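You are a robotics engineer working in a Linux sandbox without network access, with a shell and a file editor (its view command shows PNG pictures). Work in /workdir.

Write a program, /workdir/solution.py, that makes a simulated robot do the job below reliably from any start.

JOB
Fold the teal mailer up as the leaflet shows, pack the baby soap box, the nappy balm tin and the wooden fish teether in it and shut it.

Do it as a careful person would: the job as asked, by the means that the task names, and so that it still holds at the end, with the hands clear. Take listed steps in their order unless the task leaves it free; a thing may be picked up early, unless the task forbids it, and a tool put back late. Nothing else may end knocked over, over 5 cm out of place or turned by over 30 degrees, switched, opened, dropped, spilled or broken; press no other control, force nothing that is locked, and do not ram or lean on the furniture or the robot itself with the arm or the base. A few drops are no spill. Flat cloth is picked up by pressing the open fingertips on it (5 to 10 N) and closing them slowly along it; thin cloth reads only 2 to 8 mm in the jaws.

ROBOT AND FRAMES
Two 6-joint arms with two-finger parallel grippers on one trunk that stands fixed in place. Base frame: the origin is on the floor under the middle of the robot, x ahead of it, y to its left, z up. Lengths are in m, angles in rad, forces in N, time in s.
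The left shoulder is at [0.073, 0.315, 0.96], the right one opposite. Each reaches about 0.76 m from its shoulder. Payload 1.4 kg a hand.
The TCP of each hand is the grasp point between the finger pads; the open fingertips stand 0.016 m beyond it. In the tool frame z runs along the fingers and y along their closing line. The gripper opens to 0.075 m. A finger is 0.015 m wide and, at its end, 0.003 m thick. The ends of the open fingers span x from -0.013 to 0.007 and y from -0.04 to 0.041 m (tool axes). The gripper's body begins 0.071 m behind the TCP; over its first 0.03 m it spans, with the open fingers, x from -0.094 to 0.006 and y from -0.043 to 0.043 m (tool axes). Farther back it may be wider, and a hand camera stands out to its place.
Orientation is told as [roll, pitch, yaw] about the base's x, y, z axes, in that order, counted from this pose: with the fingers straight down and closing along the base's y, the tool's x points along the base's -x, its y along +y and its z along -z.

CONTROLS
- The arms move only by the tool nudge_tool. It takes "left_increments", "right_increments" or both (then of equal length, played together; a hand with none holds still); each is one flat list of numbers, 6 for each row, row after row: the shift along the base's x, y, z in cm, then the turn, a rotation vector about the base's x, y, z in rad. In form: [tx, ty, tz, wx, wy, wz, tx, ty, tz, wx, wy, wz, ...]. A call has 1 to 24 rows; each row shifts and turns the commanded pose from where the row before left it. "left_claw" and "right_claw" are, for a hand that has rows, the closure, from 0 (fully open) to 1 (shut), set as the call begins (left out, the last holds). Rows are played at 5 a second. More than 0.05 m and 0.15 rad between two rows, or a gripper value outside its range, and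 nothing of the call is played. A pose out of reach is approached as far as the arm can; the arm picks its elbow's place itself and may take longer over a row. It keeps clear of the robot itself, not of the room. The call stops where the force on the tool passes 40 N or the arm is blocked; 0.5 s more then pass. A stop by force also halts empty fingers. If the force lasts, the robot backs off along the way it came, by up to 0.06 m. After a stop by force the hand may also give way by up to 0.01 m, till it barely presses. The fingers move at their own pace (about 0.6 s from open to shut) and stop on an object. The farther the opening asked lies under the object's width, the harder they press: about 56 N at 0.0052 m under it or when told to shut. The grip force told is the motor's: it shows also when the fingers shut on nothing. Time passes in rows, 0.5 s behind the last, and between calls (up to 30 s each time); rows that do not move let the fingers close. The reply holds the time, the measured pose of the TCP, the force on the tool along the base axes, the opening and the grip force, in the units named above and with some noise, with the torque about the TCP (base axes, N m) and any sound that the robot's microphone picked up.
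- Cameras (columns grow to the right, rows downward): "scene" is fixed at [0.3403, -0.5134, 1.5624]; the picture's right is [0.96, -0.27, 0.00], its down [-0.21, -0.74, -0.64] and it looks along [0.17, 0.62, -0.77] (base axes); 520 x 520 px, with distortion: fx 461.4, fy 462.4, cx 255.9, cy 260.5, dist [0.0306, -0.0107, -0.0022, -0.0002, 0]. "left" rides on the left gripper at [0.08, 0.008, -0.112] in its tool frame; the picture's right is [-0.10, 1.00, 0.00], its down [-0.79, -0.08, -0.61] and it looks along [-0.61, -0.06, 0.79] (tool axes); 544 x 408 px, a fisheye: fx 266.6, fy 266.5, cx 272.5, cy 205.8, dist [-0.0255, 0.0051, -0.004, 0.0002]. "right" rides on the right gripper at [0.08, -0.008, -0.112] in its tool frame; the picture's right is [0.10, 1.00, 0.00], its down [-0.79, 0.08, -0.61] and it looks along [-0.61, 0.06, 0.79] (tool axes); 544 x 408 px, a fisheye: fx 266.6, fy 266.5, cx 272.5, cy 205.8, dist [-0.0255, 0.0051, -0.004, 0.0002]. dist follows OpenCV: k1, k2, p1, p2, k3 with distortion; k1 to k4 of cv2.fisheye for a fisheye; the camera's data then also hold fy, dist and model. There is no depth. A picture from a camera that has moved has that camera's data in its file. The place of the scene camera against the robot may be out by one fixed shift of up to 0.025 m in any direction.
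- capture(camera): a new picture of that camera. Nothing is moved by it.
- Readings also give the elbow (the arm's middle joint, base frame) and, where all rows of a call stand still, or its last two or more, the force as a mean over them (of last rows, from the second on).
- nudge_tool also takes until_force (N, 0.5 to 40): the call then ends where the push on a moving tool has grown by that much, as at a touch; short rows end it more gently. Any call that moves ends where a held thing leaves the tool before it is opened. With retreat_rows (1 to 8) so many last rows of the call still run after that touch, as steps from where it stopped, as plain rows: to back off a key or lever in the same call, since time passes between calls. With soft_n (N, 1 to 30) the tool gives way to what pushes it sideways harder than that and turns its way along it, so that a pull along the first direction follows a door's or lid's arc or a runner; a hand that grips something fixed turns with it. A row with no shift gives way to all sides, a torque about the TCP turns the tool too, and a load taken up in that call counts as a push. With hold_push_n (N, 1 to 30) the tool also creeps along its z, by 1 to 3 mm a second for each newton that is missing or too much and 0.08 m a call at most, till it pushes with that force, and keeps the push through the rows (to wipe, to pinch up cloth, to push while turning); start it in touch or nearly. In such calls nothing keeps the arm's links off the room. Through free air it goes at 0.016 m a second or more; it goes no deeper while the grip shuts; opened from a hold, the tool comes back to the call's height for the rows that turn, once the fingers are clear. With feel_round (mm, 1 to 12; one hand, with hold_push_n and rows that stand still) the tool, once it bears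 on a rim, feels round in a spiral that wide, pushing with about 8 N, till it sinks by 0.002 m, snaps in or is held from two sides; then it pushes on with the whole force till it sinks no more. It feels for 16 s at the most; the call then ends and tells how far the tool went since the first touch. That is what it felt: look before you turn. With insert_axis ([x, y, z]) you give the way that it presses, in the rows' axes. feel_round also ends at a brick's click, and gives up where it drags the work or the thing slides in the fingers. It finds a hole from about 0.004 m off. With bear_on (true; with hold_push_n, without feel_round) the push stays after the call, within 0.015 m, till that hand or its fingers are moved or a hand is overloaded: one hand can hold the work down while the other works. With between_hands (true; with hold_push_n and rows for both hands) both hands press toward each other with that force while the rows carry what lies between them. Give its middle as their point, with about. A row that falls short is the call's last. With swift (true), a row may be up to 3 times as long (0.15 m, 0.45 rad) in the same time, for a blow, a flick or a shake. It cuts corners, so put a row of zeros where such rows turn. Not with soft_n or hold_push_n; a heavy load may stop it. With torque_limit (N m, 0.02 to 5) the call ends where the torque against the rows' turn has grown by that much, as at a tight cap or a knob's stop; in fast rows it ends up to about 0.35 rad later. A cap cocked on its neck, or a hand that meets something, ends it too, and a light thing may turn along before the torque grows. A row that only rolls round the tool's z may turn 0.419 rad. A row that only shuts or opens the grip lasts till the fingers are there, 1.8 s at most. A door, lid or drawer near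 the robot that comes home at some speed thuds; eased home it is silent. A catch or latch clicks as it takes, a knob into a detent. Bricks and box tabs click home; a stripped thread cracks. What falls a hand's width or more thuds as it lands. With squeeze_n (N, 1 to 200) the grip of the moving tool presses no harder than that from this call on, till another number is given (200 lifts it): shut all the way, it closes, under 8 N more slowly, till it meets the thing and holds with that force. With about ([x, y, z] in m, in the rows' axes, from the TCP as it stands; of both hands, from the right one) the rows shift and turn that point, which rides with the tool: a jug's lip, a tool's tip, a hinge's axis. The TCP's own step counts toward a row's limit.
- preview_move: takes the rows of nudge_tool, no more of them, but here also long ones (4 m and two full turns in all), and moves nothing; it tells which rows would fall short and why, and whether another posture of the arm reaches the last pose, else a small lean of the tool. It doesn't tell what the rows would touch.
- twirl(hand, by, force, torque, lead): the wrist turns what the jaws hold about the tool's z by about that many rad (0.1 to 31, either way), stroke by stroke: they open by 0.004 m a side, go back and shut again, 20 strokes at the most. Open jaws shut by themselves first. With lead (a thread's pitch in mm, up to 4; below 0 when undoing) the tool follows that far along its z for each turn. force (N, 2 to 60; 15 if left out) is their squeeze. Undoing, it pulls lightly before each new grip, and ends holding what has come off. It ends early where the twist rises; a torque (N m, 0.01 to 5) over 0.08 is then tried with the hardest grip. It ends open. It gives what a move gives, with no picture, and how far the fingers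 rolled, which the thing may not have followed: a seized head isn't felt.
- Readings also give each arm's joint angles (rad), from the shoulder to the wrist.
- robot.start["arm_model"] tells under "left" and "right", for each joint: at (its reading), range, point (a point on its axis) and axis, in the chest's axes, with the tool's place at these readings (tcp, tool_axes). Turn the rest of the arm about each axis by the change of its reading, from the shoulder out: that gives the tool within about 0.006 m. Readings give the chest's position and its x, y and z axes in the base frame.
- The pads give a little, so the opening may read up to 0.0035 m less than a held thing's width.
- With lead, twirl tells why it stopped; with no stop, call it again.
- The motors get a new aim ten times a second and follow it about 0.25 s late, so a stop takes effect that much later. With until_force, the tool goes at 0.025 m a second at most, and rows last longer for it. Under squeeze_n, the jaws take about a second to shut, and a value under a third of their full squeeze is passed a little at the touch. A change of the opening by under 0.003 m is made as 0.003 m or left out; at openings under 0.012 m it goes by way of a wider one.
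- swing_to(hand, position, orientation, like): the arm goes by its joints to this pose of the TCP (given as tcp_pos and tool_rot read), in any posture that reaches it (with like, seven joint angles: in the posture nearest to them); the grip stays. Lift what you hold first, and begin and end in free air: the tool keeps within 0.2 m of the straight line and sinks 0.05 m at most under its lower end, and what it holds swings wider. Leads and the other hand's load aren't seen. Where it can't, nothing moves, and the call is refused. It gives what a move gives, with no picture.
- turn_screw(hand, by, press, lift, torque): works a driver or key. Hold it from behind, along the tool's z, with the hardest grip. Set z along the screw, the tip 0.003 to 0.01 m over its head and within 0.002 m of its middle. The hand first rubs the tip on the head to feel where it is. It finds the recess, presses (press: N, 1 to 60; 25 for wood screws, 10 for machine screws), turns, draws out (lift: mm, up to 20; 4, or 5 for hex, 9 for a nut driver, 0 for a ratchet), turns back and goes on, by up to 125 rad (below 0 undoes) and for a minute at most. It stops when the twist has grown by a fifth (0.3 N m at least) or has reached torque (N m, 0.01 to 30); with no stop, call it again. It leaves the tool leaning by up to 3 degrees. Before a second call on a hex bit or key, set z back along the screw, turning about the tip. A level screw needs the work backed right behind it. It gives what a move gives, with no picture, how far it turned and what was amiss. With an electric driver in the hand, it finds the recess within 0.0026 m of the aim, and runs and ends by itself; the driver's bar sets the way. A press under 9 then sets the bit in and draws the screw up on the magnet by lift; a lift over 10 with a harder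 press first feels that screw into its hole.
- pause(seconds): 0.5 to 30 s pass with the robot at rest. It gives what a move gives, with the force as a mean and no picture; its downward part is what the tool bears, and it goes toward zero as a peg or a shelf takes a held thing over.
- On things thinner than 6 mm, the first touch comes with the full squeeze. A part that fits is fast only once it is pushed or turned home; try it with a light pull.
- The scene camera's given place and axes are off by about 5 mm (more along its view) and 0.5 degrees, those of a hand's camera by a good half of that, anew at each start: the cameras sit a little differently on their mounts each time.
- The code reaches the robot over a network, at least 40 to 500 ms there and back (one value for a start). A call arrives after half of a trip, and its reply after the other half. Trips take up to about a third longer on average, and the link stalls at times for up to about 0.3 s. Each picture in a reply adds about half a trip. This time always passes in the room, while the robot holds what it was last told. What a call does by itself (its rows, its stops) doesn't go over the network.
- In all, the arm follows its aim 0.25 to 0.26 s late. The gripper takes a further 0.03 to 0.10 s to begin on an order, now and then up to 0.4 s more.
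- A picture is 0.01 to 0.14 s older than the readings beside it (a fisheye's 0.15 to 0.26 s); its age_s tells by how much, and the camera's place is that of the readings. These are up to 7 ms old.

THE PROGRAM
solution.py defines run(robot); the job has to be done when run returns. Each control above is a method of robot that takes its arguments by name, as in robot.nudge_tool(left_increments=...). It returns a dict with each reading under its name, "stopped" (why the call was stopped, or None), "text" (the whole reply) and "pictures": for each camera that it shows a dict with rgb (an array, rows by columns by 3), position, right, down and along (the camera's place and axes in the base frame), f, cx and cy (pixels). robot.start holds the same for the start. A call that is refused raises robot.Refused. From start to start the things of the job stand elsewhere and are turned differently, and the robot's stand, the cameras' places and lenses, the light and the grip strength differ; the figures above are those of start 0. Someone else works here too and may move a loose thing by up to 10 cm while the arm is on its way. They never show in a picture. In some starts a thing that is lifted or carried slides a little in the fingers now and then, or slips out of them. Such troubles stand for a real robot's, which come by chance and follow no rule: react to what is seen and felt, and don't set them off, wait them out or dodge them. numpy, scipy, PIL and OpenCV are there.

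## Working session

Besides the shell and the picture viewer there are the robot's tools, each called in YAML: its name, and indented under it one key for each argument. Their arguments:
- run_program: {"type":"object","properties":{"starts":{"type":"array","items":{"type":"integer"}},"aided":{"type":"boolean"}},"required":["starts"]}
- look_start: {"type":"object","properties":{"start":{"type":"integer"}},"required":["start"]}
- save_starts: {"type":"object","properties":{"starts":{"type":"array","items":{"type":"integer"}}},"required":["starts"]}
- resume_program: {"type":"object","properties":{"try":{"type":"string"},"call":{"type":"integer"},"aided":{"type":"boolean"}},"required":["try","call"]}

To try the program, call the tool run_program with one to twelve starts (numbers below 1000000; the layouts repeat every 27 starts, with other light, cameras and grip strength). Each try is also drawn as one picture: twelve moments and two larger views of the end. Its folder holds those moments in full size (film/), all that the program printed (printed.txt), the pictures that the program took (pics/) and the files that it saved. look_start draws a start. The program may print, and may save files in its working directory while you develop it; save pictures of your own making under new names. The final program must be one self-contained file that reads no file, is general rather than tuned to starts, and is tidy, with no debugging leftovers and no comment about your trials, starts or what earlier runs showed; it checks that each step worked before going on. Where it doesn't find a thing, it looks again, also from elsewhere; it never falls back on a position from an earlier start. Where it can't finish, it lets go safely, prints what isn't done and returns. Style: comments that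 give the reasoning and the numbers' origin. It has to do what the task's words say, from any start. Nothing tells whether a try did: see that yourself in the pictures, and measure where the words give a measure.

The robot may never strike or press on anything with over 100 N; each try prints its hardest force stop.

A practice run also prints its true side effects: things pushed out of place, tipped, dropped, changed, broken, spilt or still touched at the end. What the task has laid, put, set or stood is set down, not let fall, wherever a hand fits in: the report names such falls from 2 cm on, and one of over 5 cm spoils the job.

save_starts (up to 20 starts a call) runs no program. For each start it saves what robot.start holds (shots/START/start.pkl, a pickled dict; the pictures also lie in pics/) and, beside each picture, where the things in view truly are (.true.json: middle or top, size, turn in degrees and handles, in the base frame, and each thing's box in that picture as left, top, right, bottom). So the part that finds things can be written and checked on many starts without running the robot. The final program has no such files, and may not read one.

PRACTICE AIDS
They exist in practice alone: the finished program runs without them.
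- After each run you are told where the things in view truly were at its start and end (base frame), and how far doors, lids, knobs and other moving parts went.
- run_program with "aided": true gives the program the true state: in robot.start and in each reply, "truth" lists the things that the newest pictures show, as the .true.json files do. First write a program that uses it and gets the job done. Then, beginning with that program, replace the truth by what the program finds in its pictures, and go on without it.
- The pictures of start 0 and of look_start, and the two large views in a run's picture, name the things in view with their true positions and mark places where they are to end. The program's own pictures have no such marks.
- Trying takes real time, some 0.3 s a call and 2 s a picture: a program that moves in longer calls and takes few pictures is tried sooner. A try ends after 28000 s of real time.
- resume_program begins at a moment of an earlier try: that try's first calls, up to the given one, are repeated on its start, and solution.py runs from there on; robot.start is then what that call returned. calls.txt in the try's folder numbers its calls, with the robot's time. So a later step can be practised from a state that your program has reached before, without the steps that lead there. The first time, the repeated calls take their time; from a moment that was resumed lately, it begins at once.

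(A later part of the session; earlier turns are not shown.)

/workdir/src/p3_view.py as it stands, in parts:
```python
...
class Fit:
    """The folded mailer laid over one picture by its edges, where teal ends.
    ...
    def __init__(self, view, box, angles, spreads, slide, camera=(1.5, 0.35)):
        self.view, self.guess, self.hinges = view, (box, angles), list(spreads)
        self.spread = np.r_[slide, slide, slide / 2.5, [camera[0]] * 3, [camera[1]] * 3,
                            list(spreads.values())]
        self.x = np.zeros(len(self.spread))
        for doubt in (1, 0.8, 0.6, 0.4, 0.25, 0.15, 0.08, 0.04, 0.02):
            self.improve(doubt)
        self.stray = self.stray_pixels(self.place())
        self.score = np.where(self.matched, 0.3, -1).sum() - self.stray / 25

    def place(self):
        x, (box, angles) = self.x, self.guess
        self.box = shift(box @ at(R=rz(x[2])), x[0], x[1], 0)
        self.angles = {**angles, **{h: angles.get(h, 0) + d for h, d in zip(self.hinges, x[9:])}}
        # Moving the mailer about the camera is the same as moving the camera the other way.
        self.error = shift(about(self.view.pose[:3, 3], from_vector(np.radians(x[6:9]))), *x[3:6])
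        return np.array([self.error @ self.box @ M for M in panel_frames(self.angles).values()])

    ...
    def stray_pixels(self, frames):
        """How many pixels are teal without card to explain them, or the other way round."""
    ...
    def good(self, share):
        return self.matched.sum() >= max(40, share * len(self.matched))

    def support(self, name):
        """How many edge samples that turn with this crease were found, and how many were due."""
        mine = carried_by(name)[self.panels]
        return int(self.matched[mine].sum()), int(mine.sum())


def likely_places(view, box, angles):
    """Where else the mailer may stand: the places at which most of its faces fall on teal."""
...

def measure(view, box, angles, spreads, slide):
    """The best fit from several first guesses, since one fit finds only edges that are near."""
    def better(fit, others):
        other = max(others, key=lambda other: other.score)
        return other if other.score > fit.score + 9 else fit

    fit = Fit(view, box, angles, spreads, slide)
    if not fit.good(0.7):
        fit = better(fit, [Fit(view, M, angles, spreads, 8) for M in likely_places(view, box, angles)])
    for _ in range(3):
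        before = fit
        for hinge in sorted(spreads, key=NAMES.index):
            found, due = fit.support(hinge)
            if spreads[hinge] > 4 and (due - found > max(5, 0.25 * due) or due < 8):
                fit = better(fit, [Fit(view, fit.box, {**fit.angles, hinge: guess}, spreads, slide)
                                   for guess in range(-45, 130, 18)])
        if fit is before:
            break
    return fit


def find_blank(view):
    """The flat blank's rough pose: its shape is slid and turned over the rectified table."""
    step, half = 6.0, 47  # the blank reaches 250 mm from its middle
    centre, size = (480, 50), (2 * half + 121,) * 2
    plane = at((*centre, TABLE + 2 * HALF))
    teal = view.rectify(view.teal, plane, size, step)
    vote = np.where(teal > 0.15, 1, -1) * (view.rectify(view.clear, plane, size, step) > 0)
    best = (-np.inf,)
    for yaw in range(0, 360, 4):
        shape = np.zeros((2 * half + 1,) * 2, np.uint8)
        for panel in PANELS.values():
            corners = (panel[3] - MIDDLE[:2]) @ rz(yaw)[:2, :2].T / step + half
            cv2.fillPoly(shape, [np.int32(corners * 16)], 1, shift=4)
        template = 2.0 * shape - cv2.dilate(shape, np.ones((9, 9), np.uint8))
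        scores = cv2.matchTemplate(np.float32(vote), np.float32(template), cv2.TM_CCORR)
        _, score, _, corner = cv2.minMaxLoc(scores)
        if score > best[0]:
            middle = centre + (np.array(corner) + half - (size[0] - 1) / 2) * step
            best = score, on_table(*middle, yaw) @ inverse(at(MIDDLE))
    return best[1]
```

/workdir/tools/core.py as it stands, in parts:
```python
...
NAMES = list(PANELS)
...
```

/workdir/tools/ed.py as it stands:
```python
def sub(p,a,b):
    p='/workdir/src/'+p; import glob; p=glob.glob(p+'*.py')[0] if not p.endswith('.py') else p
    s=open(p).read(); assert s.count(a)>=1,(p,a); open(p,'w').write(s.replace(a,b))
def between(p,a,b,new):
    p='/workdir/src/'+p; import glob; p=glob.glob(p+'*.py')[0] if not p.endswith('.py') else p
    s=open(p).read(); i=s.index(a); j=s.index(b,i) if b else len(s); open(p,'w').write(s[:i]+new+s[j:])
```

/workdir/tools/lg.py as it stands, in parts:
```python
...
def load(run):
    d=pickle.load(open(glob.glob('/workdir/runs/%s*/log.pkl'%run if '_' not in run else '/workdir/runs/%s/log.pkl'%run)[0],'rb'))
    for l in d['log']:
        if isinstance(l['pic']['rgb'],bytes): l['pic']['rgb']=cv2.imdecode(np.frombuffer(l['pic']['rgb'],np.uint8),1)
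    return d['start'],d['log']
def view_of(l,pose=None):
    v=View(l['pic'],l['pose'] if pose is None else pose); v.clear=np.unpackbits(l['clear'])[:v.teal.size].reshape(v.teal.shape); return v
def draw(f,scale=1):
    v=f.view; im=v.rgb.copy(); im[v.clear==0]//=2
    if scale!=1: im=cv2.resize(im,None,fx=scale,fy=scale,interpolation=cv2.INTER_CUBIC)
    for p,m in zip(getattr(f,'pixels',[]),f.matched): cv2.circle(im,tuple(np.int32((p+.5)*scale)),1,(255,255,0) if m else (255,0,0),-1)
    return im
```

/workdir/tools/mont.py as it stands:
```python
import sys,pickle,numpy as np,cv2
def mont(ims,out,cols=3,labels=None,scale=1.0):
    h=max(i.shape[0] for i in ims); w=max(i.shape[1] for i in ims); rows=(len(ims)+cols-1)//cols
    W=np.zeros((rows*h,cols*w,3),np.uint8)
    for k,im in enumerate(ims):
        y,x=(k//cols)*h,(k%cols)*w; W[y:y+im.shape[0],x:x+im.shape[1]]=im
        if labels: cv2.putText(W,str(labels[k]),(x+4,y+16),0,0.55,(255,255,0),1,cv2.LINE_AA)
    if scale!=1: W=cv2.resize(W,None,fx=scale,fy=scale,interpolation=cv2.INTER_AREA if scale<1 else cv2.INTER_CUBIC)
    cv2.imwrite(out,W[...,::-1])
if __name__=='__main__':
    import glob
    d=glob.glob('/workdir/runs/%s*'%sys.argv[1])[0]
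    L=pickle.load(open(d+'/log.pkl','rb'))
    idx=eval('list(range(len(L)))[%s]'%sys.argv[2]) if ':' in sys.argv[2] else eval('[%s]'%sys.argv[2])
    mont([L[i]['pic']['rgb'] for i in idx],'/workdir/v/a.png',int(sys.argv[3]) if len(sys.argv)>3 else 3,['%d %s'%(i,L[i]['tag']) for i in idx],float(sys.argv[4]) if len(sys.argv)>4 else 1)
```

```bash
cd /workdir; cat src/p6_fold.py src/p7_pack.py
```

```text
# ----------------------------------------------------------------------------------- folding
# A crease springs back by 13 degrees and by two fifths of the rest, so each is folded far beyond
# its place, or else held there by the next panel.

OVERVIEW = pose((160, -50, 180), -90, 5)  # sees the whole mailer, from beside the raised lid


def look(rig, hand, spreads, M=OVERVIEW, slide=8):
    """Measure the mailer's place and the creases named in `spreads` from the pose M."""
    if M is not None:
        hand.fly(M)
    fit = measure(rig.view(hand), rig.box, rig.angles, spreads, slide)
    rig.box, rig.angles = fit.box, fit.angles
    return fit


def by_wing(angle, radius, level, side):
    """Shut fingertips on a circle round the crease of the flat lid's wing."""
    return pose((92.3, 172, level) + ry(-angle) @ (radius, 0, 0), -90, 17, side)


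def lift_wing(rig):
    """Raise a lid wing, which is short enough to be rubbed up, as a handle for the back wall."""
    hand = rig.right
    rig.left.press_on(pose((-10, 165, 4), -20, 40), 20)
    # Pressed against the cut edge, 49 mm from the crease, the fingertips take it up by friction.
    hand.fly(by_wing(0, 58, 40, 12), jaws=0)
    level = hand.touch(by_wing(0, 58, 0, 12), 3)[2, 3]
    hand.move((by_wing(0, 47, level, 12), (-3, 0, -3)), step=3)
    edge = hand.tip()[0] - 92.3
    hand.move((by_wing(0, edge, level, 12), (-10, 0, -2)))
    hand.move(*[(by_wing(a, edge, level, 12), ry(-a) @ (-10, 0, 0)) for a in range(7, 43, 7)], step=3)
    hand.move(by_wing(42, edge + 10, level, 12), by_wing(42, edge + 14, level + 20, 12), step=6)
    # That leaves a gap under it, for a leaning hand to go in and sweep it over.
    hand.travel(by_wing(30, 70, 0, 45))
    level = hand.touch(by_wing(0, 57, 0, 45), 2)[2, 3]
    hand.move((by_wing(0, 44, level, 45), (0, 0, -1)), step=4)
    hand.move(*[by_wing(a, r, level, 45) for a, r in ((15, 41), (30, 39), (50, 37), (98, 36))], step=5)
    hand.move(*[by_wing(a, r, level, 45) for a, r in ((70, 36), (40, 38), (35, 70))], step=8)
    rig.angles['wing right'] = 48
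    look(rig, hand, {'wing right': 20}, pose((170, 110, 100), -90, 10, 10))
    if rig.angles['wing right'] < 30:
        raise Failed('the lid wing has not come up')


def on_wing(back, lid, wing, lean, out=0):
    """A fork on the wing, its tips 20 mm from the crease; `lean` swings the hand in its plane."""
    grip = pose((124.3 + out, 168, 0), -90, lean, 90)
    return panel('wing right', back, lid, wing) @ backed(grip, -12)


# Back wall, lid, wing and lean on the way over: the lid trails, as its crease bends under the pull.
OVER_THE_BACK = [(18, -3, 44, 17), (38, -12, 40, 14), (58, -24, 34, 5), (80, -35, 26, -8),
                 (100, -42, 16, -18), (120, -47, 6, -24), (140, -52, -4, -28),
                 (155, -58, -12, -28), (168, -66, -16, -28), (176, -72, -16, -28)]


def raise_back(rig):
    """Pull the lid by its wing right over the floor, which leaves the back wall standing."""
    hand = rig.right
    rig.left.press_on(pose((20, -38, 4), 0, 15, -45), 22)
    look(rig, hand, {'wing right': 8}, None, slide=4)
    wing = rig.angles['wing right']
    hand.fly(on_wing(0, 0, wing, 17, 45), jaws=20)
    hand.move(on_wing(0, 0, wing, 17), step=6)
    hand.pinch('lid wing')
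    push, aside = FREE, 0
    for key in OVER_THE_BACK + OVER_THE_BACK[-1:]:
        push, _ = hand.follow(shift(on_wing(*key), aside, 0, 0), push * (0, 1, 1), most=24)
        # Along the crease the hand gives way, or it would drag the blank from under the other.
        aside += 0.25 * hand.force()[0] * (abs(hand.force()[0]) > 3)
        if not hand.holds_card():
            raise Failed('the lid wing slipped out of the fingers')
    hand.move((shift(on_wing(150, -58, -10, -26), aside, 0, 0), push / 3),
              shift(on_wing(120, -44, 5, -22), aside, 0, 0), on_wing(100, -36, 25, -14),
              on_wing(90, -33, 45, -5))
    hand.withdraw(25, 45)
    rig.angles.update({'back': 85, 'lid': -25, 'wing right': 10,
                       'back ear right': -40, 'back ear left': -40})
    look(rig, hand, {'back': 10, 'lid': 10, 'wing right': 15, 'back ear right': 20, 'back ear left': 20})
    if rig.angles['back'] < 70:
        raise Failed('the back wall does not stand')


def on_front(front, height=36):
    """A fork on the front wall, `height` from its crease, leaning out to the hand's own side."""
    return panel('front', front) @ pose((45, -54 - height, 0), 0, 30, -90)


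def tipped(angle, v):
    """The mailer tipped backwards over the line at v on the table."""
    return about((0, v, 0), rx(-angle))


def raise_front(rig):
    """Tip the mailer by its lid, take the front wall as it comes off the table, and fold it up."""
    hand, tipper = rig.right, rig.left
    hand.fly(pose((190, -30, 190), 0, 25, -20), jaws=64)
    on_lid = apply(panel('lid', rig.angles['back'], rig.angles['lid']), [(0, 190, 45), (0, 190, 3)])
    tipper.move(shift(tipper.goal(), 0, 0, 12))
    tipper.travel(pose((0, 10, 90), 0, 15, -45), pose(on_lid[0], 0, 15, -45))
    # The back ears stand out behind the wall, so the mailer rolls over a line 30 mm behind it.
    # Of the fingers' 55 degrees, about 15 go into the creases.
    tipper.move(*[pose(apply(tipped(a, 85), on_lid[1]), 0, 15 + a / 5.5, a / 2.2 - 45)
                  for a in range(0, 56, 11)], step=8)
    rig.angles.update({'back': rig.angles['back'] - 9, 'lid': rig.angles['lid'] - 5,
                       'back ear right': -25, 'back ear left': -25})
    view, spreads = rig.view(hand), {'back': 5, 'lid': 5, 'back ear right': 10, 'back ear left': 10}
    fit = max((Fit(view, shift(rig.box @ tipped(a, 85), slid, 0, 0), rig.angles, spreads, 1e-3, (8, 3))
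               for a in (30, 38, 46) for slid in (0, 12)), key=lambda fit: fit.score)
    if not fit.good(0.6):
        raise Failed('the mailer is not tipped as it should be')
    mailer = inverse(rig.box) @ fit.error @ fit.box
    hand.travel(mailer @ on_front(0, 92))
    hand.move(mailer @ on_front(0, 33))
    hand.pinch('front wall')
    tipper.move(backed(tipper.goal(), 50), step=12)
    tipper.travel(pose((200, 30, 200), -20, 20, -20))
    rig.box = on_table(410, 0, -90)
    hand.move(*[shift(tipped(tilt, 54) @ on_front(front), 0, 0, z) for tilt, front, z in
                ((45, 0, 25), (35, 25, 20), (22, 55, 12), (8, 80, 8), (0, 90, 12))])
    height = hand.touch(on_front(90), 8)[2, 3] - HALF
    hand.move((on_front(105, height), (0, 2, -8)), (on_front(118, height), (0, 4, -8)), step=6)
    hand.move((on_front(90, height), (0, 0, -10)))
    rig.angles.update({'front': 89, 'back': 79, 'lid': -28, 'back ear right': -20, 'back ear left': -20})
    look(rig, tipper, {'front': 5, 'back': 8, 'lid': 8, 'wing right': 8, 'back ear right': 15,
                       'back ear left': 15}, slide=12)


def hold_front(rig, hand):
    """Take the front wall and press it down, so that the other hand can work on the far side."""
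    if hand.holds_card():
        return
    other = rig.other(hand)
    if other.holds_card():
        other.withdraw(24, 50)
    other.rest()
    look(rig, hand, {'front': 5, 'back': 5, 'lid': 5})
    hand.fly(on_front(rig.angles['front'], 95), jaws=30)
    hand.move(on_front(rig.angles['front']))
    hand.pinch('front wall')
    hand.touch(on_front(89), 10)


def by_front_ear(angle, out=36, up=22):
    """Shut fingertips behind the front ear, `out` from its crease and `up` from the floor."""
    point = apply(panel('front ear right', 90, angle), (99.8 + out, -54 - up, -4))
    return pose(point, -90, np.interp(angle, [0, 165], [25, -5]), 45)


def by_back_ear(angle, back, up=24):
    """The same for the back ear; the hand leans more and more to stay clear of the lid."""
    point = apply(panel('back ear right', back, angle), (133.8, 54 + up, -4))
    turns = [0, 45, 90, 135, 165]
    return pose(point, -90, np.interp(angle, turns, [0, 10, 25, 40, 45]),
                np.interp(angle, turns, [48, 46, 40, 25, 20]))


def fold_ears(rig, hand):
    """Sweep each ear flat against its wall, from where it springs back to a right angle."""
    side = hand.side
    hold_front(rig, rig.other(hand))
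    look(rig, hand, {'front': 3, 'back': 5, 'lid': 5, 'back ear' + side: 15})
    back = max(80, rig.angles['back'])
    hand.fly(shift(by_front_ear(-25), 20, 0, 70), jaws=0)
    hand.move(by_front_ear(-25), step=15)
    hand.move(*map(by_front_ear, np.linspace(0, 172, 9)))
    hand.move(*map(by_front_ear, (130, 100, 75)), shift(by_front_ear(70), 20, 0, 60), step=15)
    behind = by_back_ear(-45, back, 26)
    hand.travel(pose((180, 40, 80), -90, 5, 45), shift(behind, 40, 15, 30))
    hand.move(behind, step=15)
    hand.move(*[by_back_ear(a, back + 4) for a in np.linspace(-25, 172, 11)])
    hand.move(*[by_back_ear(a, back) for a in (130, 100, 70)], step=15)
    if back < 86:  # the wall has been pushed over a little: set it up again from behind
        hand.move(*[pose(p, -90, 0, 60) for p in ((135, 45, 40), (135, 85, 40), (85, 83, 45))], step=15)
        hand.move(pose((85, 62, 46), -90, 0, 60), (pose((85, 58, 46), -90, 0, 60), (0, -3, 0)), step=6)
        hand.move(pose((85, 74, 45), -90, 0, 60), step=3)
        hand.move(pose((140, 78, 55), -90, 0, 60), step=15)
    # An ear that the hand has brushed outwards would stop the side wall from rising.
    hand.move(pose((160, 10, 55), -90, 10, 45), by_front_ear(30, 28, 32), step=15)
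    hand.move(by_front_ear(80, 28, 32), by_front_ear(115, 28, 32))
    hand.move(by_front_ear(70, 28, 32), pose((160, -30, 70), -90, 10, 40))
    rig.angles.update({'front ear' + side: 86, 'back ear' + side: 84})
    look(rig, hand, {'front': 3, 'back': 5, 'lid': 5, 'front ear' + side: 10, 'back ear' + side: 10},
         pose((170, -20, 110), -90, 10, 20))


def by_inner_wall(outer, top, inner, side, jaws=0, out=38):
    """The inboard fingertip on the inner wall's back, `out` from its crease."""
    point = apply(panel('inner right', outer, top, inner), (168.1 + out, -10, -3))
    R = attitude(-90, 15, side)
    return at(point + R[:, 1] * np.sign(R[0, 1]) * jaws / 2, R)


def roll_side(rig, hand):
    """Raise the side wall, roll it over the ears and squeeze it shut, so that its tabs click home."""
    holder, side = rig.other(hand), hand.side
    hold_front(rig, holder)
    held = at(holder.tip(), holder.goal()[:3, :3])

    def rolled(angle, press):
        return about((105, 0, 0), ry(angle)) @ held, (0, 0, -press)

    # Rolling the mailer by 8 degrees, which leaves no fold, lifts this side's end off the table.
    hand.fly(pose((250, -10, 70), -90, 10, 45), jaws=0)
    hand.move(pose((242, -10, 7), -90, 10, 45))
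    holder.move(rolled(4, 10), rolled(8, 10))
    hand.move(pose((208, -10, 7), -90, 10, 45), pose((208, -10, 17), -90, 10, 45))
    holder.move(rolled(4, 10), rolled(0, 18))
    rig.box = shift(rig.box, *holder.axes() @ ((holder.tip() - held[:3, 3]) * (1, 1, 0)))
    hand.move(by_inner_wall(25, 0, 0, 45), by_inner_wall(40, 0, 0, 40))
    # The inboard finger folds, and the outboard one keeps the outer wall from bulging.
    hand.move(by_inner_wall(55, 0, 0, 30, 44), jaws=44, step=7)
    hand.move(by_inner_wall(75, 0, 0, 25, 44), by_inner_wall(92, 0, 0, 20, 44))
    rig.angles.update({'outer' + side: 87, 'top' + side: 7, 'inner' + side: 6,
                       'front ear' + side: 89, 'back ear' + side: 89})
    look(rig, hand, {'front': 3, 'back': 3, 'lid': 3, 'outer' + side: 5}, None, slide=5)
    hand.move(by_inner_wall(92, 0, 0, 20, 22, 32), jaws=22, step=3)
    hand.move(*[by_inner_wall(*key, 22, 32) for key in
                ((90, 25, 10, 15), (90, 45, 22, 8), (90, 58, 33, 0))], step=6)
    # The narrow top strip folds only under a push close to it: the outboard finger gives that.
    hand.move((shift(hand.goal(), 0, 0, -8), (0, 0, -12)), step=3)
    hand.move(by_inner_wall(90, 55, 25, 0, 22, 32), step=5)
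    hand.move(by_inner_wall(90, 55, 25, 0, 54, 32), jaws=54, step=6)
    hand.move(by_inner_wall(90, 85, 30, 0, 54, 32), step=5)
    hand.move(by_inner_wall(90, 95, 45, 0, 44, 34), jaws=44, step=5)
    rig.heard = ''
    hand.move(pose((83, -10, 25), -90, 20))
    for u, jaws in ((91, 27), (96, 17)):
        hand.move(pose((u, -10, 27), -90, 20), jaws=jaws, step=4)
    # The tabs now ride on the floor. Fingers that slide down under a light grip drag them in.
    hand.move(pose((99, -10, 27), -90, 20), jaws=0, squeeze_n=13)
    for press in (12, 20, 25, 30, 34):
        M = at(hand.tip(), hand.goal()[:3, :3])
        if 'click' not in rig.heard and M[2, 3] > 12:
            hand.move((M, (0, 0, -press)))
    hand.relax()
    u, v, _ = hand.tip()
    hand.grip(26, squeeze_n=200)
    hand.move(pose((u, v, 80), -90, 20), step=20)
    # Turned across the top strip, the fingertips are sure to bear on its inner edge.
    hand.move(pose((u - 3, -5, 75), -55, -2), jaws=0)
    M = hand.touch(pose((u - 3, -5, 63), -55, -2), 22)
    hand.move(shift(M, 0, 0, 30))
    rig.angles.update({name + side: 90 for name in ('front ear', 'back ear', 'outer', 'top', 'inner')})
    rig.angles.update({'front': 89, 'back': 89})
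    look(rig, hand, {'back': 5, 'lid': 5, 'outer' + side: 5, 'top' + side: 10, 'inner' + side: 10})
    if 'click' not in rig.heard:
        raise Failed('the%s side wall has not locked' % side)


# ----------------------------------------------------------------------------------- packing

CARRY = 80  # fingertips' height over the table, with which a thing clears the 60 mm walls
FLOOR = 2 * HALF
UPRIGHT = {'back': 3, 'lid': 6}


def lies_inside(rig, thing, M):
    """Is the thing at M within the walls, which stand 95 and 52 mm from the middle?"""
    rim = apply(inverse(rig.box) @ M, np.c_[thing.outline, np.zeros(len(thing.outline))])
    return bool((np.abs(rim[:, :2]).max(0) < (99, 57)).all())


def free_end(rig, hand):
    """+1 for the hand's own end of the mailer, or -1 where a thing lies there already."""
    taken = [hand.to_own(thing.pose)[0, 3] for thing in rig.things if thing.packed]
    return -1 if taken and taken[0] > 0 else 1


def spread_out(rig, hand):
    """Open the fingers between the first two things, which makes room for the tin and them."""
    M = pose((0, 3, FLOOR + 6), -90, PACK_LEAN)
    hand.move(shift(M, 0, 0, CARRY), step=20, jaws=12)
    hand.move(M, step=12)
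    for jaws in (30, 42, 54, 64):
        hand.grip(jaws)
    hand.move(shift(M, 0, 0, CARRY), step=15, jaws=56)


def pack(rig, thing):
    """Lift the thing over the front wall and set it down on the mailer's floor."""
    for hand in rig.hands:
        if hand.holds_card():
            hand.withdraw(24, 50)
    hand = hand_for(rig, thing.pose[:3, 3]) if thing.pose is not None else rig.right
    rig.other(hand).rest()
    hand.rise(130)
    look(rig, hand, UPRIGHT)
    hand = pick(rig, thing, [PACK_LEAN])
    if hand is None:
        park(rig, thing, apply(rig.box, OUTLINE))
        hand = pick(rig, thing, [PACK_LEAN])
    if hand is None:
        raise Failed('the %s lies where it can not be taken' % thing.name)
    hand.rise(35)
    hand.fly(pose((210, -20, 35), -90, PACK_LEAN))
    hand.rise(CARRY)
    middle = hand.to_own(hand.aim @ rig.carried[2])[:3, 3] - hand.goal()[:3, 3]
    down = pose((thing.slot * free_end(rig, hand), 3, FLOOR) - middle, -90, PACK_LEAN)
    hand.travel(shift(down, 0, 0, CARRY - down[2, 3]))
    if abs(hand.opening() - thing.width) > 9:
        raise Failed('the %s has slipped out of the fingers' % thing.name)
    hand.move(shift(down, 0, 0, 30), down, step=10)
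    release(rig)
    hand.move(shift(down, 0, 0, CARRY), step=15)
    thing.packed = True
    if sum(thing.packed for thing in rig.things) == 2:
        spread_out(rig, hand)
    look(rig, hand, UPRIGHT, pose((0, -10, 150), -90, 0))
```

```bash
cd /workdir; cat src/p8_close.py src/p9_run.py src/dev.py src/x_all.py; cat tools/m1.py l.sh tools/sh.py
```

```text
# ----------------------------------------------------------------------------------- closing

LID_VIEW = {'back': 2, 'lid': 8, 'tuck': 12, 'wing right': 8, 'wing left': 8}


def lid_frame(lid):
    """x along the lid's crease, y up the lid, z out of its inner face."""
    return panel('lid', 89, lid) @ at((0, 111.9, 0))


def hold_side(hand):
    hand.press_on(pose((100, -22, 61), -90, 10, 35), 14)


def on_tuck(lid, tuck, out=12):
    """A fork on the tuck flap, its tips `out` from the crease."""
    return panel('tuck', 89, lid, tuck) @ pose((25, 216.6 + out, 0), 0, 30, 90)


def pinch_tuck(rig, hand):
    """Take the flap from above; a flap that leans back is set upright by the closing fingers."""
    look(rig, hand, LID_VIEW)
    lid, tuck = rig.angles['lid'], rig.angles.get('tuck', 0)
    upright = max(tuck, 10 - lid)
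    fork = shift(on_tuck(lid, upright), 0, (on_tuck(lid, tuck, 30) - on_tuck(lid, upright, 30))[1, 3], 0)
    hand.fly(backed(fork, 65), jaws=64)
    hand.move(fork, step=15)
    hand.move(on_tuck(lid, upright), jaws=20)
    hand.pinch('tuck flap')


def by_lid(lid, u, up, ahead):
    """Fingertips that come from the side and close across the lid."""
    return lid_frame(lid) @ pose((u, up, ahead), 0, 62, 90)


def behind_wing(lid, wing, out=38, jaws=50):
    """The front fingertip on the wing's back, `out` from its crease."""
    u, _, ahead = (92.3, 0, 0) + ry(-wing) @ (out, 0, -3)
    return by_lid(lid, u, 58, ahead - jaws / 2)


def fold_wing(rig, hand):
    """While the other hand holds the lid, sweep the wing round and squeeze it flat against it."""
    holder, name = rig.other(hand), 'wing' + hand.side
    if holder.goal()[2, 3] < 100 and holder.holds_card():
        holder.withdraw(24, 50)
    if hand.holds_card():
        hand.withdraw(30, 70)
    pull = rig.angles['lid'] < -15
    if pull:  # a lid that leans far back is out of the wing hand's reach
        hold_side(hand)
    else:
        hand.rest()
    pinch_tuck(rig, holder)
    if pull:
        push = FREE
        for _ in range(2):
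            push, _ = holder.follow(on_tuck(8, 0), push)
        rig.angles.update({'lid': 0, 'tuck': 10})
        hand.move(shift(hand.goal(), 20, 0, 30))
    look(rig, hand, LID_VIEW, pose((190, -40, 150), -90, 10, 20))
    lid = rig.angles['lid'] + 6
    hand.fly(behind_wing(lid, -14, 80), jaws=50)
    hand.move(*[behind_wing(lid, wing) for wing in (-28, 0, 25, 50, 75, 100, 125, 145)])
    hand.move(by_lid(lid, 66, 54, 6), jaws=16, step=5)
    hand.move(by_lid(lid, 84, 56, 14), jaws=44)
    hand.move(by_lid(lid, 125, 70, 20), by_lid(lid, 170, 100, 30))
    rig.angles[name] = 86
    look(rig, hand, LID_VIEW, pose((190, -40, 150), -90, 10, 20))
    if rig.angles[name] < 75:
        raise Failed('the%s wing has not stayed folded' % hand.side)


def fold_tuck(rig):
    """Crank the flap far over while the lid gives way backwards, which keeps the wrist in range."""
    hand = rig.right
    hold_side(rig.left)
    if not hand.holds_card():
        pinch_tuck(rig, hand)
    hand.move(*[on_tuck(*key) for key in ((-10, 30), (-30, 70), (-42, 105), (-52, 132))])
    hand.move(on_tuck(-30, 100), on_tuck(0, 70))
    hand.withdraw(30, 70)
    rig.angles.update({'lid': -10, 'tuck': 67})
    look(rig, hand, LID_VIEW)


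def behind_lid(lid, jaws=0, side=0, up=78, back=25):
    """The rear fingertip on the lid's back, `up` from its crease."""
    R = attitude(0, back, side)
    return at(apply(lid_frame(lid), (25, up, -3)) - R[:, 1] * np.sign(R[1, 1]) * jaws / 2, R)


def astride(lid, tuck, down_tuck, tilt, jaws):
    """The front fingertip on the flap's back, and the other finger beyond the lid's corner."""
    R = attitude(0, 25, -tilt)
    front = apply(panel('tuck', 89, lid, tuck), (25, 216.6 + down_tuck, -2))
    return at(front + R[:, 1] * np.sign(R[1, 1]) * jaws / 2, R)


def lower_lid(rig):
    """Push the lid nearly shut once, so that it comes to rest half way."""
    def by_corner(lid):
        return behind_lid(lid, up=92, back=np.interp(lid, [0, 50], [40, 25]))

    hand, behind = rig.right, by_corner(rig.angles['lid'] - 11)
    hand.fly(shift(behind, 130, 0, 40), jaws=0)
    hand.move(shift(behind, 70, 0, 10), behind, step=15)
    push = FREE
    for lid in (5, 20, 35, 50, 65, 80):
        push, _ = hand.follow(by_corner(lid), push, most=8)
    hand.move(*map(by_corner, (60, 40, 20)))
    hand.rise(185)
    rig.angles.update({'lid': 42, 'tuck': 67})


def shut_lid(rig):
    """Squeeze the flap in under the lid, lower it behind the front wall, and press the lid home."""
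    hand = rig.right
    look(rig, hand, LID_VIEW)
    lid, tuck = rig.angles['lid'], rig.angles['tuck']
    hand.fly(shift(astride(lid, tuck, 41, 0, 75), 0, 0, 45), jaws=75)
    hand.move(astride(lid, tuck, 41, 0, 75))
    # One finger folds the flap until the corner is a sharp wedge; a blunt one would slip away
    # downwards from a squeeze. The pushes are what the crease takes at each angle.
    for tuck, tilt, jaws, push in ((85, 3, 70, 1), (102, 8, 62, 1.5), (118, 14, 54, 2), (130, 20, 44, 2)):
        inward = panel('tuck', 89, 45, tuck)[:3, 2]
        hand.move((astride(45, tuck, 41, tilt, jaws), push * inward), jaws=jaws, step=6)
    hand.move((astride(46, 137, 41, 24, 35), (0, 1, 0)), jaws=35, step=6)
    hand.move(astride(47, 141, 41, 27, 28), jaws=28, step=6)
    rig.angles.update({'lid': 48, 'tuck': 135})
    look(rig, hand, LID_VIEW, None)
    hand.move(*[(astride(lid, 140, 41, lid - 22, 28), (0, -0.5, -2)) for lid in (54, 60, 67)], step=6)
    for key in ((68, 127, 38, 38, 35), (69, 110, 33, 28, 44)):
        hand.move((astride(*key), (0, -0.5, -2)), jaws=key[-1], step=6)
    hand.move((behind_lid(71, 52, -15, 75), (0, 0, -2)), jaws=52, step=6)
    hand.move((behind_lid(74, 60, 0, 75), (0, 0, -2)), jaws=60, step=6)
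    hand.move(*[(behind_lid(lid, 60), (0, 0, -3)) for lid in (80, 90)], step=6)
    hand.move((hand.goal(), (0, 0, -10)))
    hand.rise(130)
    rig.left.move(shift(rig.left.goal(), 10, 0, 60))
    rig.angles.update({'lid': 89, 'tuck': 90, 'wing right': 90, 'wing left': 90})
    look(rig, hand, {'lid': 5})
    for hand in rig.hands:
        hand.rest()


# ------------------------------------------------------------------------------ the whole job

def let_go(rig):
    """Set down what is carried, open both hands and take them clear."""
    if rig.carried:
        hand, thing, _ = rig.carried
        if abs(hand.opening() - thing.width) < 12:
            hand.move(shift(hand.goal(), 0, 0, GRIP_LEVEL + 2 - hand.goal()[2, 3]), until_force=10)
        release(rig)
    for hand in rig.hands:
        hand.relax()
        hand.grip(max(25, hand.opening()))
        hand.rise(min(hand.goal()[2, 3] + 60, 200))
    for hand in rig.hands:
        hand.rest()


def attempt(rig, step, *arguments, tries=3):
    """Do a step; where its checks fail, let go and begin it again."""
    for left in range(tries - 1, -1, -1):
        try:
            return step(rig, *arguments)
        except Failed as why:
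            if not left:
                raise
            print('%s: %s; trying again' % (step.__name__, why))
            let_go(rig)


STEPS = [('calibrate the arms', calibrate),
         ('slide the mailer into reach', slide_blank),
         ('lift the lid wing', lift_wing),
         ('raise the back wall', raise_back),
         ('raise the front wall', raise_front),
         ('fold in the left ears', fold_ears, 'left'),
         ('lock the left side wall', roll_side, 'left'),
         ('fold in the right ears', fold_ears, 'right'),
         ('lock the right side wall', roll_side, 'right'),
         ('pack the baby soap box', pack, 'soap'),
         ('pack the wooden fish teether', pack, 'fish'),
         ('pack the nappy balm tin', pack, 'tin'),
         ('fold in the right wing', fold_wing, 'right'),
         ('fold in the left wing', fold_wing, 'left'),
         ('fold the tuck flap', fold_tuck),
         ('lower the lid', lower_lid),
         ('shut the lid', shut_lid)]


def run(robot):
    rig = Rig(robot)
    for _, step, *hands in STEPS:
        attempt(rig, step, *[getattr(rig, name) for name in hands])
# ---- development only
import pickle, os, sys, traceback, time
np.set_printoptions(suppress=True, precision=2, linewidth=200)
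TRUE={'front wall':'front','back wall':'back','lid':'lid','tuck flap':'tuck'}
for _s in ('right','left'):
    for _k,_v in (('front ear','front ear'),('back ear','back ear'),('outer wall','outer'),('wall top','top'),('inner wall','inner'),('lid wing','wing')): TRUE[_s+' '+_k]=_v+' '+_s
def short(n): return ''.join(w[0] for w in n.split()) if ' ' in n else n[:5]
class Spy:
    def __init__(s,robot):
        s.robot=robot; s.start=robot.start; s.Refused=robot.Refused; s.n=0; s.log=[]; s.ang={}; s.seen={}; s.box=None; s.tilt=0; s.items={}; s.last=robot.start; s.note(robot.start)
    def note(s,r):
        ang={}; piv={}; B=None
        for t in r.get('truth') or []:
            n=t['name'][12:]
            if t['name']=='teal mailer': B=on_table(*(1000*np.array(t['centre'][:2])),t['yaw']); s.tilt=t['tilt']
            elif n in TRUE and t['name'].startswith('teal'): ang[TRUE[n]]=t['now']; piv[TRUE[n]]=1000*np.array(t['pivot'])
            elif 'yaw' in t and 'centre' in t: s.items[t['name'].split()[1]]=np.r_[1000*np.array(t['centre']),t['yaw'],t['tilt']]
        if B is not None and s.tilt<2:
            ks=[k for k in ('front','back','outer left','outer right') if k in piv]
            if len(ks)>2:
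                A=np.array([[0,0]]+[PANELS[k][1][:2] for k in ks]); C=np.array([B[:2,3]]+[piv[k][:2] for k in ks]); y=np.degrees(np.angle((((C-C.mean(0))@[1,1j])*((A-A.mean(0))@[1,1j]).conj()).sum()))
                B=on_table(*(C.mean(0)-rz(y)[:2,:2]@A.mean(0)),y)
        if B is not None: s.box=B
        s.ang.update(ang); s.seen=ang
    def __getattr__(s,f):
        def call(**a):
            r=getattr(s.robot,f)(**a); s.n+=1; s.note(r)
            if f=='capture': s.log.append(dict(n=s.n,cam=a['camera'],pic=r['pictures'][a['camera']],r={k:v for k,v in s.last.items() if k not in('pictures','truth')},box=s.box,tilt=s.tilt,ang=dict(s.ang),seen=dict(s.seen),items=dict(s.items),tag=''))
            elif f!='preview_move':
                s.last=r; extra=[l for l in r['text'].split('\n') if not l.startswith(('time_s','left_','right_','chest','left joints','right joints','stops so far'))]
                if extra: say('   !',s.n,' | '.join(extra)[:200])
            return r
        return call
_view=Rig.view
def _logged(s,hand):
    v=_view(s,hand); s.robot.log[-1].update(pose=v.pose,clear=np.packbits(v.clear),q=hand.joints(),mount=hand.mount,errors=hand.arm.errors.copy(),place=hand.place(),guess=(s.box,dict(s.angles)),tag=[f.name for f in traceback.extract_stack() if f.name not in('_logged','view','look','measure','_measure')][-1]); return v
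Rig.view=_logged
def dump(spy):
    for l in spy.log:
        if not isinstance(l['pic']['rgb'],bytes): l['pic']=dict(l['pic'],rgb=cv2.imencode('.png',l['pic']['rgb'])[1].tobytes())
    pickle.dump(dict(start={k:v for k,v in spy.start.items() if k not in('pictures',)},log=spy.log),open('log.pkl','wb'))
# ---- staged runner with checkpoints
LOG=open('log.txt','w',buffering=1)
def say(*a): _print(*a,file=LOG)
SPY=None
def gauge(M): return SPY.G@M
def rel(A,B):
    d=inverse(A)@B; return '(%.0f %.0f %.1f)'%(d[0,3],d[1,3],yaw_of(d))
def wrapf(owner,name,after):
    f=getattr(owner,name) if not isinstance(owner,dict) else owner[name]
    def g(*a,**k):
        r=f(*a,**k); after(r,*a,**k); return r
    g.__name__=name
    if isinstance(owner,dict): owner[name]=g
    else: setattr(owner,name,g)
def _sight(r,c,h,v):
    if SPY.box is not None and c.blank is not None:
        if SPY.stage=='calibrate': SPY.G=c.blank@inverse(SPY.box)
        say('#%d sight'%SPY.n,h.name,r,'surprise %.0f'%c.surprise,'err',rel(gauge(SPY.box),c.blank),'mid',apply(c.blank,MIDDLE)[:2].round(),'yaw %.1f'%yaw_of(c.blank))
wrapf(Calibration,'sight',_sight)
def _seek(r,t,v,near,radius):
    x=SPY.items.get(t.name.split()[1]); say("#%d seek"%SPY.n,t.name.split()[1],radius,'%.2f'%r[0],r[1][:2,3].round(),'err',rel(gauge(on_table(x[0],x[1],x[3])),r[1]) if x is not None else '?')
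wrapf(Thing,'seek',_seek)
wrapf(Hand,'touch',lambda r,h,M,n: say('#%d touch'%SPY.n,h.name,r[:3,3].round(1),'F',h.force().round()))
wrapf(globals(),'pick',lambda r,g,t,l: say('#%d picked'%SPY.n,t.name,r and round(r.opening(),1)))
def items(rig): return ' '.join('%s(%.0f %.0f %.0f y%.0f t%.0f)'%(k,*apply(inverse(SPY.box),x[:3]),wrap(x[3]-yaw_of(SPY.box)),x[4]) for k,x in SPY.items.items() if k in('soap','balm','fish')) if SPY.box is not None else ''
wrapf(globals(),'release',lambda r,g: say('#%d released'%SPY.n,items(g)))
ORACLE=False; PEEK=False
def state(names=None):
    S=SPY; return ' '.join('%s=%d%s'%(short(k),round(v),'' if k in S.seen else '?') for k,v in S.ang.items() if abs(v)>2 and (names is None or k in names))
_look=look
def look(rig,hand,spreads,*a,**k):
    S=SPY; who=traceback.extract_stack()[-2].name
    try: fit=_look(rig,hand,spreads,*a,**k)
    except Failed as e:
        say('#%d look FAILED'%S.n,who,e,state()); raise
    l=S.log[-1]; l['spreads']=spreads; l['G']=S.G; l['slide']=k.get('slide',8)
    if S.box is not None:
        S.capture(camera='scene'); S.log.pop(); l.update(box=S.box,ang=dict(S.ang),seen={**l['seen'],**S.seen},tilt=S.tilt)
        say('#%d look'%l['n'],who,hand.name,'%d/%d'%(fit.matched.sum(),len(fit.matched)),'err',rel(gauge(S.box),rig.box),'moved',rel(l['guess'][0],rig.box),' '.join('%s %d/%d%s'%(short(h),round(rig.angles[h]),round(S.ang.get(h,0)),'' if h in l['seen'] else '?') for h in spreads),'| off:',' '.join('%s %d/%d'%(short(h),rig.angles.get(h,0),v) for h,v in S.ang.items() if h not in spreads and abs(rig.angles.get(h,0)-v)>6),'tilt %d'%S.tilt if S.tilt>1 else '')
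        if ORACLE: rig.box=gauge(S.box); rig.angles.update(S.ang)
    else: say('#%d look'%l['n'],who,hand.name,'%d/%d'%(fit.matched.sum(),len(fit.matched)),'moved',rel(l['guess'][0],rig.box),' '.join('%s %d'%(short(h),round(rig.angles[h])) for h in spreads))
    return fit
def _good(r,f,share):
    if traceback.extract_stack()[-3].name=='raise_front':
        M=f.error@f.box; say('#%d tipped'%SPY.n,'%d/%d'%(f.matched.sum(),len(f.matched)),'tilt %.0f/%.0f'%(np.degrees(np.arccos(M[2,2])),SPY.tilt),M[:3,3].round(),gauge(SPY.box)[:2,3].round() if SPY.box is not None else '',state())
wrapf(Fit,'good',_good)
_play=Rig.play; STATES=[]
KEY=lambda r: np.r_[r['time_s']/2000,r['left_tcp_pos'],r['right_tcp_pos'],r['left_tool_rot'],r['right_tool_rot'],r['left_opening'],r['right_opening']]
def snapshot(rig,stage):
    spy=SPY; state=dict(rig={k:v for k,v in rig.__dict__.items() if k not in('robot','reply','left','right','hands','calibration','things','carried','soap','fish','tin')},hands=[dict({k:v for k,v in h.__dict__.items() if k!='rig'},arm=h.arm.__dict__) for h in rig.hands],cal={k:v for k,v in rig.calibration.__dict__.items() if k!='hands'},things=[t.__dict__ for t in rig.things])
    return (stage,state,spy.G,spy.n,spy.ang,spy.items,spy.box)
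def _played(s,paths,jaws,**o):
    try: _play(s,paths,jaws,**o); STATES.append((KEY(s.reply),pickle.dumps(snapshot(s,SPY.stage))))
    finally:
        if SPY.stage.startswith(PEEK_IN) or TRACE:
            f=[f for f in traceback.extract_stack() if f.name not in('_played','move','grip','travel','fly','follow','rise','pinch','withdraw','g','rest')][-1]
            if f.name not in('touch','press_on','look') and SPY.stage not in('calibrate','slide_blank'):
                x=''
                if SPY.stage.startswith(PEEK_IN) and SPY.box is not None:
                    SPY.capture(camera='scene'); SPY.log[-1]['tag']='%s:%d'%(f.name,f.lineno); x=(items(s) if SPY.stage.startswith('pack') else state(WATCH if 'side' in SPY.stage or 'ears' in SPY.stage else ['lid','tuck','wing left','wing right']))+' box'+rel(s.box,gauge(SPY.box))+(' tilt %d'%SPY.tilt if SPY.tilt>1 else '')
                say('  #%d %s:%d'%(SPY.n,f.name,f.lineno),*['%s %s lag %s F %s op %.1f'%(h.name[0],h.tip().round().astype(int),(h.goal()[:3,3]-h.tip()).round().astype(int),h.force().round().astype(int),h.opening()) for h in paths],x)
Rig.play=_played
PEEK_IN=(); TRACE=True; WATCH=None
nm=lambda s: '_'.join([s[1].__name__,*map(str,s[2:])])
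_print=print
def print(*a): _print(*a); say('PRINT',*a)
def staged(robot,until=None,steps=None,source=None,then=None):
    global SPY
    SPY=spy=Spy(robot); spy.G=np.eye(4); first=0; r=robot.start; D='/workdir/v/st2/'; os.makedirs(D,exist_ok=True); t0=time.time()
    key=lambda r: np.r_[r['time_s']/2000,r['left_tcp_pos'],r['right_tcp_pos'],r['left_tool_rot'],r['right_tool_rot']]
    if r['time_s']>0:
        d,f=min((norm(np.array([float(x) for x in f[:-4].split('_')])-key(r)),f) for f in os.listdir(D)); say('resume',d)
        blob=open(D+f,'rb').read()
        if source: d,blob=min((norm(k-KEY(r)),b) for k,b in pickle.load(open('/workdir/runs/%s/states.pkl'%source,'rb'))); say('exact',d)
        stage,state,spy.G,spy.n,ang,spy.items,box=pickle.loads(blob); spy.ang={**ang,**spy.ang}; spy.box=box if spy.box is None else spy.box
        rig=Rig.__new__(Rig); make=lambda c,d: (lambda o: (o.__dict__.update(d),o)[1])(c.__new__(c))
        rig.__dict__.update(state['rig']); rig.robot=spy; rig.reply=r; rig.carried=None; rig.left,rig.right=rig.hands=tuple(make(Hand,dict({'jaws':0,**h},rig=rig,arm=make(Arm,h['arm']))) for h in state['hands'])
        rig.calibration=make(Calibration,dict(state['cal'],hands=rig.hands)); rig.soap,rig.fish,rig.tin=rig.things=things_to_pack()
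        for a,b in zip(rig.things,state['things']): a.pose,a.packed=b['pose'],b['packed']
        if d>.01:
            _print('resume mismatch',d)
            for h in rig.hands: h.restart()
            rig.box=gauge(spy.box); rig.angles.update(spy.ang)
        first=[nm(s) for s in STEPS].index(then or stage) if then or not steps else 0
    else: rig=Rig(spy)
    try:
        for step in [('',f) for f in steps or []]+(STEPS[first:] if then or not steps else []):
            spy.stage=nm(step)
            if step[0] and (step is not STEPS[first] or steps):
                rig.call('pause',seconds=.5)
                pickle.dump(snapshot(rig,nm(step)),open(D+'_'.join('%.4f'%x for x in key(rig.reply))+'.pkl','wb'))
            say('==== %s at call %d, t=%.0f, real %.0f'%(nm(step),spy.n,rig.reply['time_s'],time.time()-t0))
            if nm(step)==until: break
            attempt(rig,step[1],*[getattr(rig,n) for n in step[2:]],tries=TRIES)
        print('ok',spy.n)
    except Exception as e:
        say(traceback.format_exc()); print('FAILED in',spy.stage,spy.n,repr(e)[:150])
        for c in ('scene','left','right'): spy.capture(camera=c)
    dump(spy); pickle.dump(STATES,open('states.pkl','wb'))
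TRIES=3
ORACLE=True; PEEK_IN=('roll_side','pack','fold_wing','fold_tuck','lower','shut'); WATCH=[n+s for n in ('outer','top','inner') for s in(' left',' right')]+['back']
def run(robot): staged(robot)
from lg import *
import sys
def short(n): return ''.join(w[0] for w in n.split()) if ' ' in n else n[:5]
def rel(A,B):
    d=inverse(A)@B; return '(%.0f %.0f %.1f)'%(d[0,3],d[1,3],yaw_of(d))
for run in sys.argv[1:]:
    st,log=load(run)
    for l in log:
        if 'spreads' not in l or l['box'] is None: continue
        v=view_of(l); box,ang=l['guess']; t=time.time()
        f0=Fit(v,box,ang,l['spreads'],l['slide']); f=measure(v,box,ang,l['spreads'],l['slide']); T=l['G']@l['box']
        bad=[h for h in l['spreads'] if abs(f.angles[h]-l['ang'].get(h,0))>5]
        if f.score!=f0.score or bad or not f.good(.75):
            print(run,l['n'],l['tag'],'%.1fs'%(time.time()-t),'%d/%d->%d/%d'%(f0.matched.sum(),len(f0.matched),f.matched.sum(),len(f.matched)),'stray',f0.stray,f.stray,'gain %d'%(f.score-f0.score),rel(T,f.box),' '.join('%s %d>%d/%d%s%s'%(short(h),f0.angles[h],f.angles[h],l['ang'].get(h,0),'' if h in l['seen'] else '?',list(f0.support(h))+list(f.support(h))) for h in l['spreads'] if h in bad or abs(f0.angles[h]-f.angles[h])>3))
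#!/bin/bash
# l.sh [n lines] [run]: tail of the newest run's logs
r=${2:-$(ls runs | sort -n | tail -1 | cut -d_ -f1)}
for d in runs/${r}_*; do echo "--- $d"; grep -v "^ *File\|Traceback\|^    [a-z~^]" $d/log.txt | tail -${1:-25} | cut -c1-${3:-190}; done
from lg import *
from mont import mont
import sys
st,log=load(sys.argv[1]); ns=eval('[%s]'%sys.argv[2]) if ':' not in sys.argv[2] else [l['n'] for l in log if int(sys.argv[2].split(':')[0])<=l['n']<=int(sys.argv[2].split(':')[1])]
L=[l for l in log if l['n'] in ns]
mont([l['pic']['rgb'] for l in L],'../v/a.png',int(sys.argv[3]) if len(sys.argv)>3 else 3,['%d %s %s'%(l['n'],l['cam'],l['tag']) for l in L],float(sys.argv[4]) if len(sys.argv)>4 else 1)
```

```bash
cd /workdir; cat tools/ed.py tools/lg.py build.py; python3 - <<'E'
import sys; sys.path.insert(0,'tools')
from ed import *
sub('p3_view','''        self.stray = self.stray_pixels(self.place())
        self.score = np.where(self.matched, 0.3, -1).sum() - self.stray / 25
''','''        self.faults = self.stray_pixels(self.place()) / 25 + (~self.matched).sum()
        self.score = 0.3 * self.matched.sum() - self.faults
''')
between('p3_view','def measure(','def find_blank','''def measure(view, box, angles, spreads, slide):
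    """The best fit from several first guesses, since one fit finds only edges that are near."""
    def better(fit, others):
        other = max(others, key=lambda other: other.score)
        return other if other.score > fit.score + 9 and other.faults < fit.faults - 6 else fit

    def refolded(fit):
        for hinge in 2 * sorted(spreads, key=NAMES.index):
            found, due = fit.support(hinge)
            if spreads[hinge] > 4 and fit.faults > 12 and (due - found > max(5, due / 4) or due < 8):
                fit = better(fit, [Fit(view, fit.box, {**fit.angles, hinge: guess}, spreads, slide)
                                   for guess in range(-45, 130, 18)])
        return fit

    first = Fit(view, box, angles, spreads, slide)
    fit = refolded(first)
    if not (first.good(0.7) or fit.good(0.8)):
        moved = max((Fit(view, M, angles, spreads, 8) for M in likely_places(view, box, angles)),
                    key=lambda other: other.score)
        fit = better(fit, [refolded(moved)])
    return fit


''')
E
python3 build.py core; sed -i "s/'stray',f0.stray,f.stray/'faults %d %d'%(f0.faults,f.faults)/" tools/m1.py; cd tools; ls ../runs | tail -30 | tr '\n' ' '
```

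```text
def sub(p,a,b):
    p='/workdir/src/'+p; import glob; p=glob.glob(p+'*.py')[0] if not p.endswith('.py') else p
    s=open(p).read(); assert s.count(a)>=1,(p,a); open(p,'w').write(s.replace(a,b))
def between(p,a,b,new):
    p='/workdir/src/'+p; import glob; p=glob.glob(p+'*.py')[0] if not p.endswith('.py') else p
    s=open(p).read(); i=s.index(a); j=s.index(b,i) if b else len(s); open(p,'w').write(s[:i]+new+s[j:])
from core import *
import pickle,glob,time
np.set_printoptions(suppress=True,precision=3,linewidth=220)
def load(run):
    d=pickle.load(open(glob.glob('/workdir/runs/%s*/log.pkl'%run if '_' not in run else '/workdir/runs/%s/log.pkl'%run)[0],'rb'))
    for l in d['log']:
        if isinstance(l['pic']['rgb'],bytes): l['pic']['rgb']=cv2.imdecode(np.frombuffer(l['pic']['rgb'],np.uint8),1)
    return d['start'],d['log']
def view_of(l,pose=None):
    v=View(l['pic'],l['pose'] if pose is None else pose); v.clear=np.unpackbits(l['clear'])[:v.teal.size].reshape(v.teal.shape); return v
def draw(f,scale=1):
    v=f.view; im=v.rgb.copy(); im[v.clear==0]//=2
    if scale!=1: im=cv2.resize(im,None,fx=scale,fy=scale,interpolation=cv2.INTER_CUBIC)
    for p,m in zip(getattr(f,'pixels',[]),f.matched): cv2.circle(im,tuple(np.int32((p+.5)*scale)),1,(255,255,0) if m else (255,0,0),-1)
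    return im
import sys,glob,os
d=os.path.dirname(os.path.abspath(__file__))
s=''.join(open(f).read() for f in sorted(glob.glob(d+'/src/p*.py'))).rstrip()+'\n'
open(d+'/tools/core.py','w').write(s)
if len(sys.argv)>1 and sys.argv[1]!='core': s+='\n\n'+open(d+'/src/dev.py').read()+'\n'+open(d+'/src/'+sys.argv[1]+'.py').read()
if sys.argv[1:]!=['core']: open(d+'/solution.py','w').write(s)
compile(s,'solution.py','exec'); print(len(s.split('\n')),'lines')
1725 lines
083_start9 084_start9 085_start0 085_start13 085_start19 085_start3 086_start21 086_start26 087_start26 088_start21 089_start1 089_start24 089_start26 090_start1 090_start13 090_start6 091_start13 092_start13 093_start13 094_start13 095_start13 096_start13 097_start13 098_start13 099_start13 100_start13 101_start13 102_start13 103_start13 104_start13 
```

```bash
cd /workdir/tools; (timeout 500 python3 m1.py 090_start1 090_start13 090_start6 091_start13 095_start13 > /tmp/a.txt &  timeout 500 python3 m1.py 097_start13 100_start13 102_start13 103_start13 104_start13 > /tmp/b.txt; wait); cut -c1-220 /tmp/a.txt /tmp/b.txt
```

```text
091_start13 305 raise_front 5.2s 208/215->208/215 faults 14 14 gain 0 (1 2 0.1) ber -23>-23/-17[2, 2, 2, 2] bel -22>-22/-31?[3, 3, 3, 3]
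091_start13 310 fold_ears 0.2s 209/214->209/214 faults 11 11 gain 0 (-1 3 0.4) bel -25>-25/-31?[6, 6, 6, 6]
091_start13 357 roll_side 21.4s 127/187->167/236 faults 205 113 gain 104 (-1 2 -0.1) ol 91>19/78?[13, 40, 39, 83] tl 89>81/13[2, 3, 24, 50] il 90>91/1[0, 0, 12, 30]
095_start13 310 fold_ears 0.3s 210/214->210/214 faults 10 10 gain 0 (-1 4 0.4) bel -25>-25/-31?[6, 6, 6, 6]
095_start13 327 fold_ears 1.4s 283/315->302/319 faults 44 29 gain 20 (1 2 0.2) fel 84>62/66[2, 8, 11, 13]
095_start13 347 roll_side 2.6s 211/306->259/316 faults 756 93 gain 677 (1 2 0.1) ol 90>4/0[8, 63, 46, 67]
095_start13 390 roll_side 18.3s 106/181->174/224 faults 431 63 gain 388 (-0 2 -0.2) back 88>77/77[2, 28, 23, 57] ol 85>1/0?[18, 42, 62, 67] tl 90>-28/25?[0, 5, 43, 43] il 90>49/-1?[0, 0, 41, 41]
097_start13 310 fold_ears 0.2s 210/214->210/214 faults 10 10 gain 0 (-1 4 0.4) bel -25>-25/-31?[6, 6, 6, 6]
097_start13 390 roll_side 2.5s 114/176->154/161 faults 169 13 gain 168 (2 2 -0.0) ol 89>52/51?[5, 40, 46, 48] tl 89>15/50[0, 4, 35, 36] il 90>96/59[0, 0, 20, 20]
100_start13 507 roll_side 4.8s 165/181->165/181 faults 32 32 gain 0 (-0 1 0.0) tr 90>90/81[1, 3, 1, 3] ir 90>90/97[0, 0, 0, 0]
102_start13 733 fold_tuck 7.5s 253/322->268/319 faults 310 290 gain 24 (-1 2 -0.4) tuck 67>118/66[9, 33, 27, 32]
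103_start13 759 shut_lid 6.3s 177/289->238/279 faults 649 221 gain 446 (0 1 -0.2) lid 40>-7/-5[1, 88, 42, 46] tuck 67>67/57[0, 28, 0, 0] wr 79>9/16[1, 29, 1, 1] wl 82>84/90[0, 0, 8, 10]
104_start13 759 shut_lid 7.6s 270/351->252/306 faults 201 172 gain 23 (0 1 -0.4) wr 13>9/0[16, 37, 0, 0]
104_start13 776 shut_lid 3.9s 104/134->146/169 faults 353 345 gain 20 (2 6 -0.3) lid 42>57/59[15, 26, 59, 63]
```

```bash
cd /workdir/tools; cat > m2.py <<'E'
from lg import *
from mont import mont
import sys
ims=[];lab=[]
for a in sys.argv[1:]:
    run,n=a.split(':'); st,log=load(run); l=[l for l in log if l['n']==int(n)][0]
    v=view_of(l); box,ang=l['guess']
    f0=Fit(v,box,ang,l['spreads'],l['slide']); f=measure(v,box,ang,l['spreads'],l['slide'])
    for g in (f0,f): ims.append(draw(g,1.5)); lab.append(a+' '+' '.join('%d'%g.angles[h] for h in l['spreads']))
mont(ims,'../v/a.png',2,lab,1)
E
python3 m2.py 102_start13:733 104_start13:759
```

```text
(no output)
```

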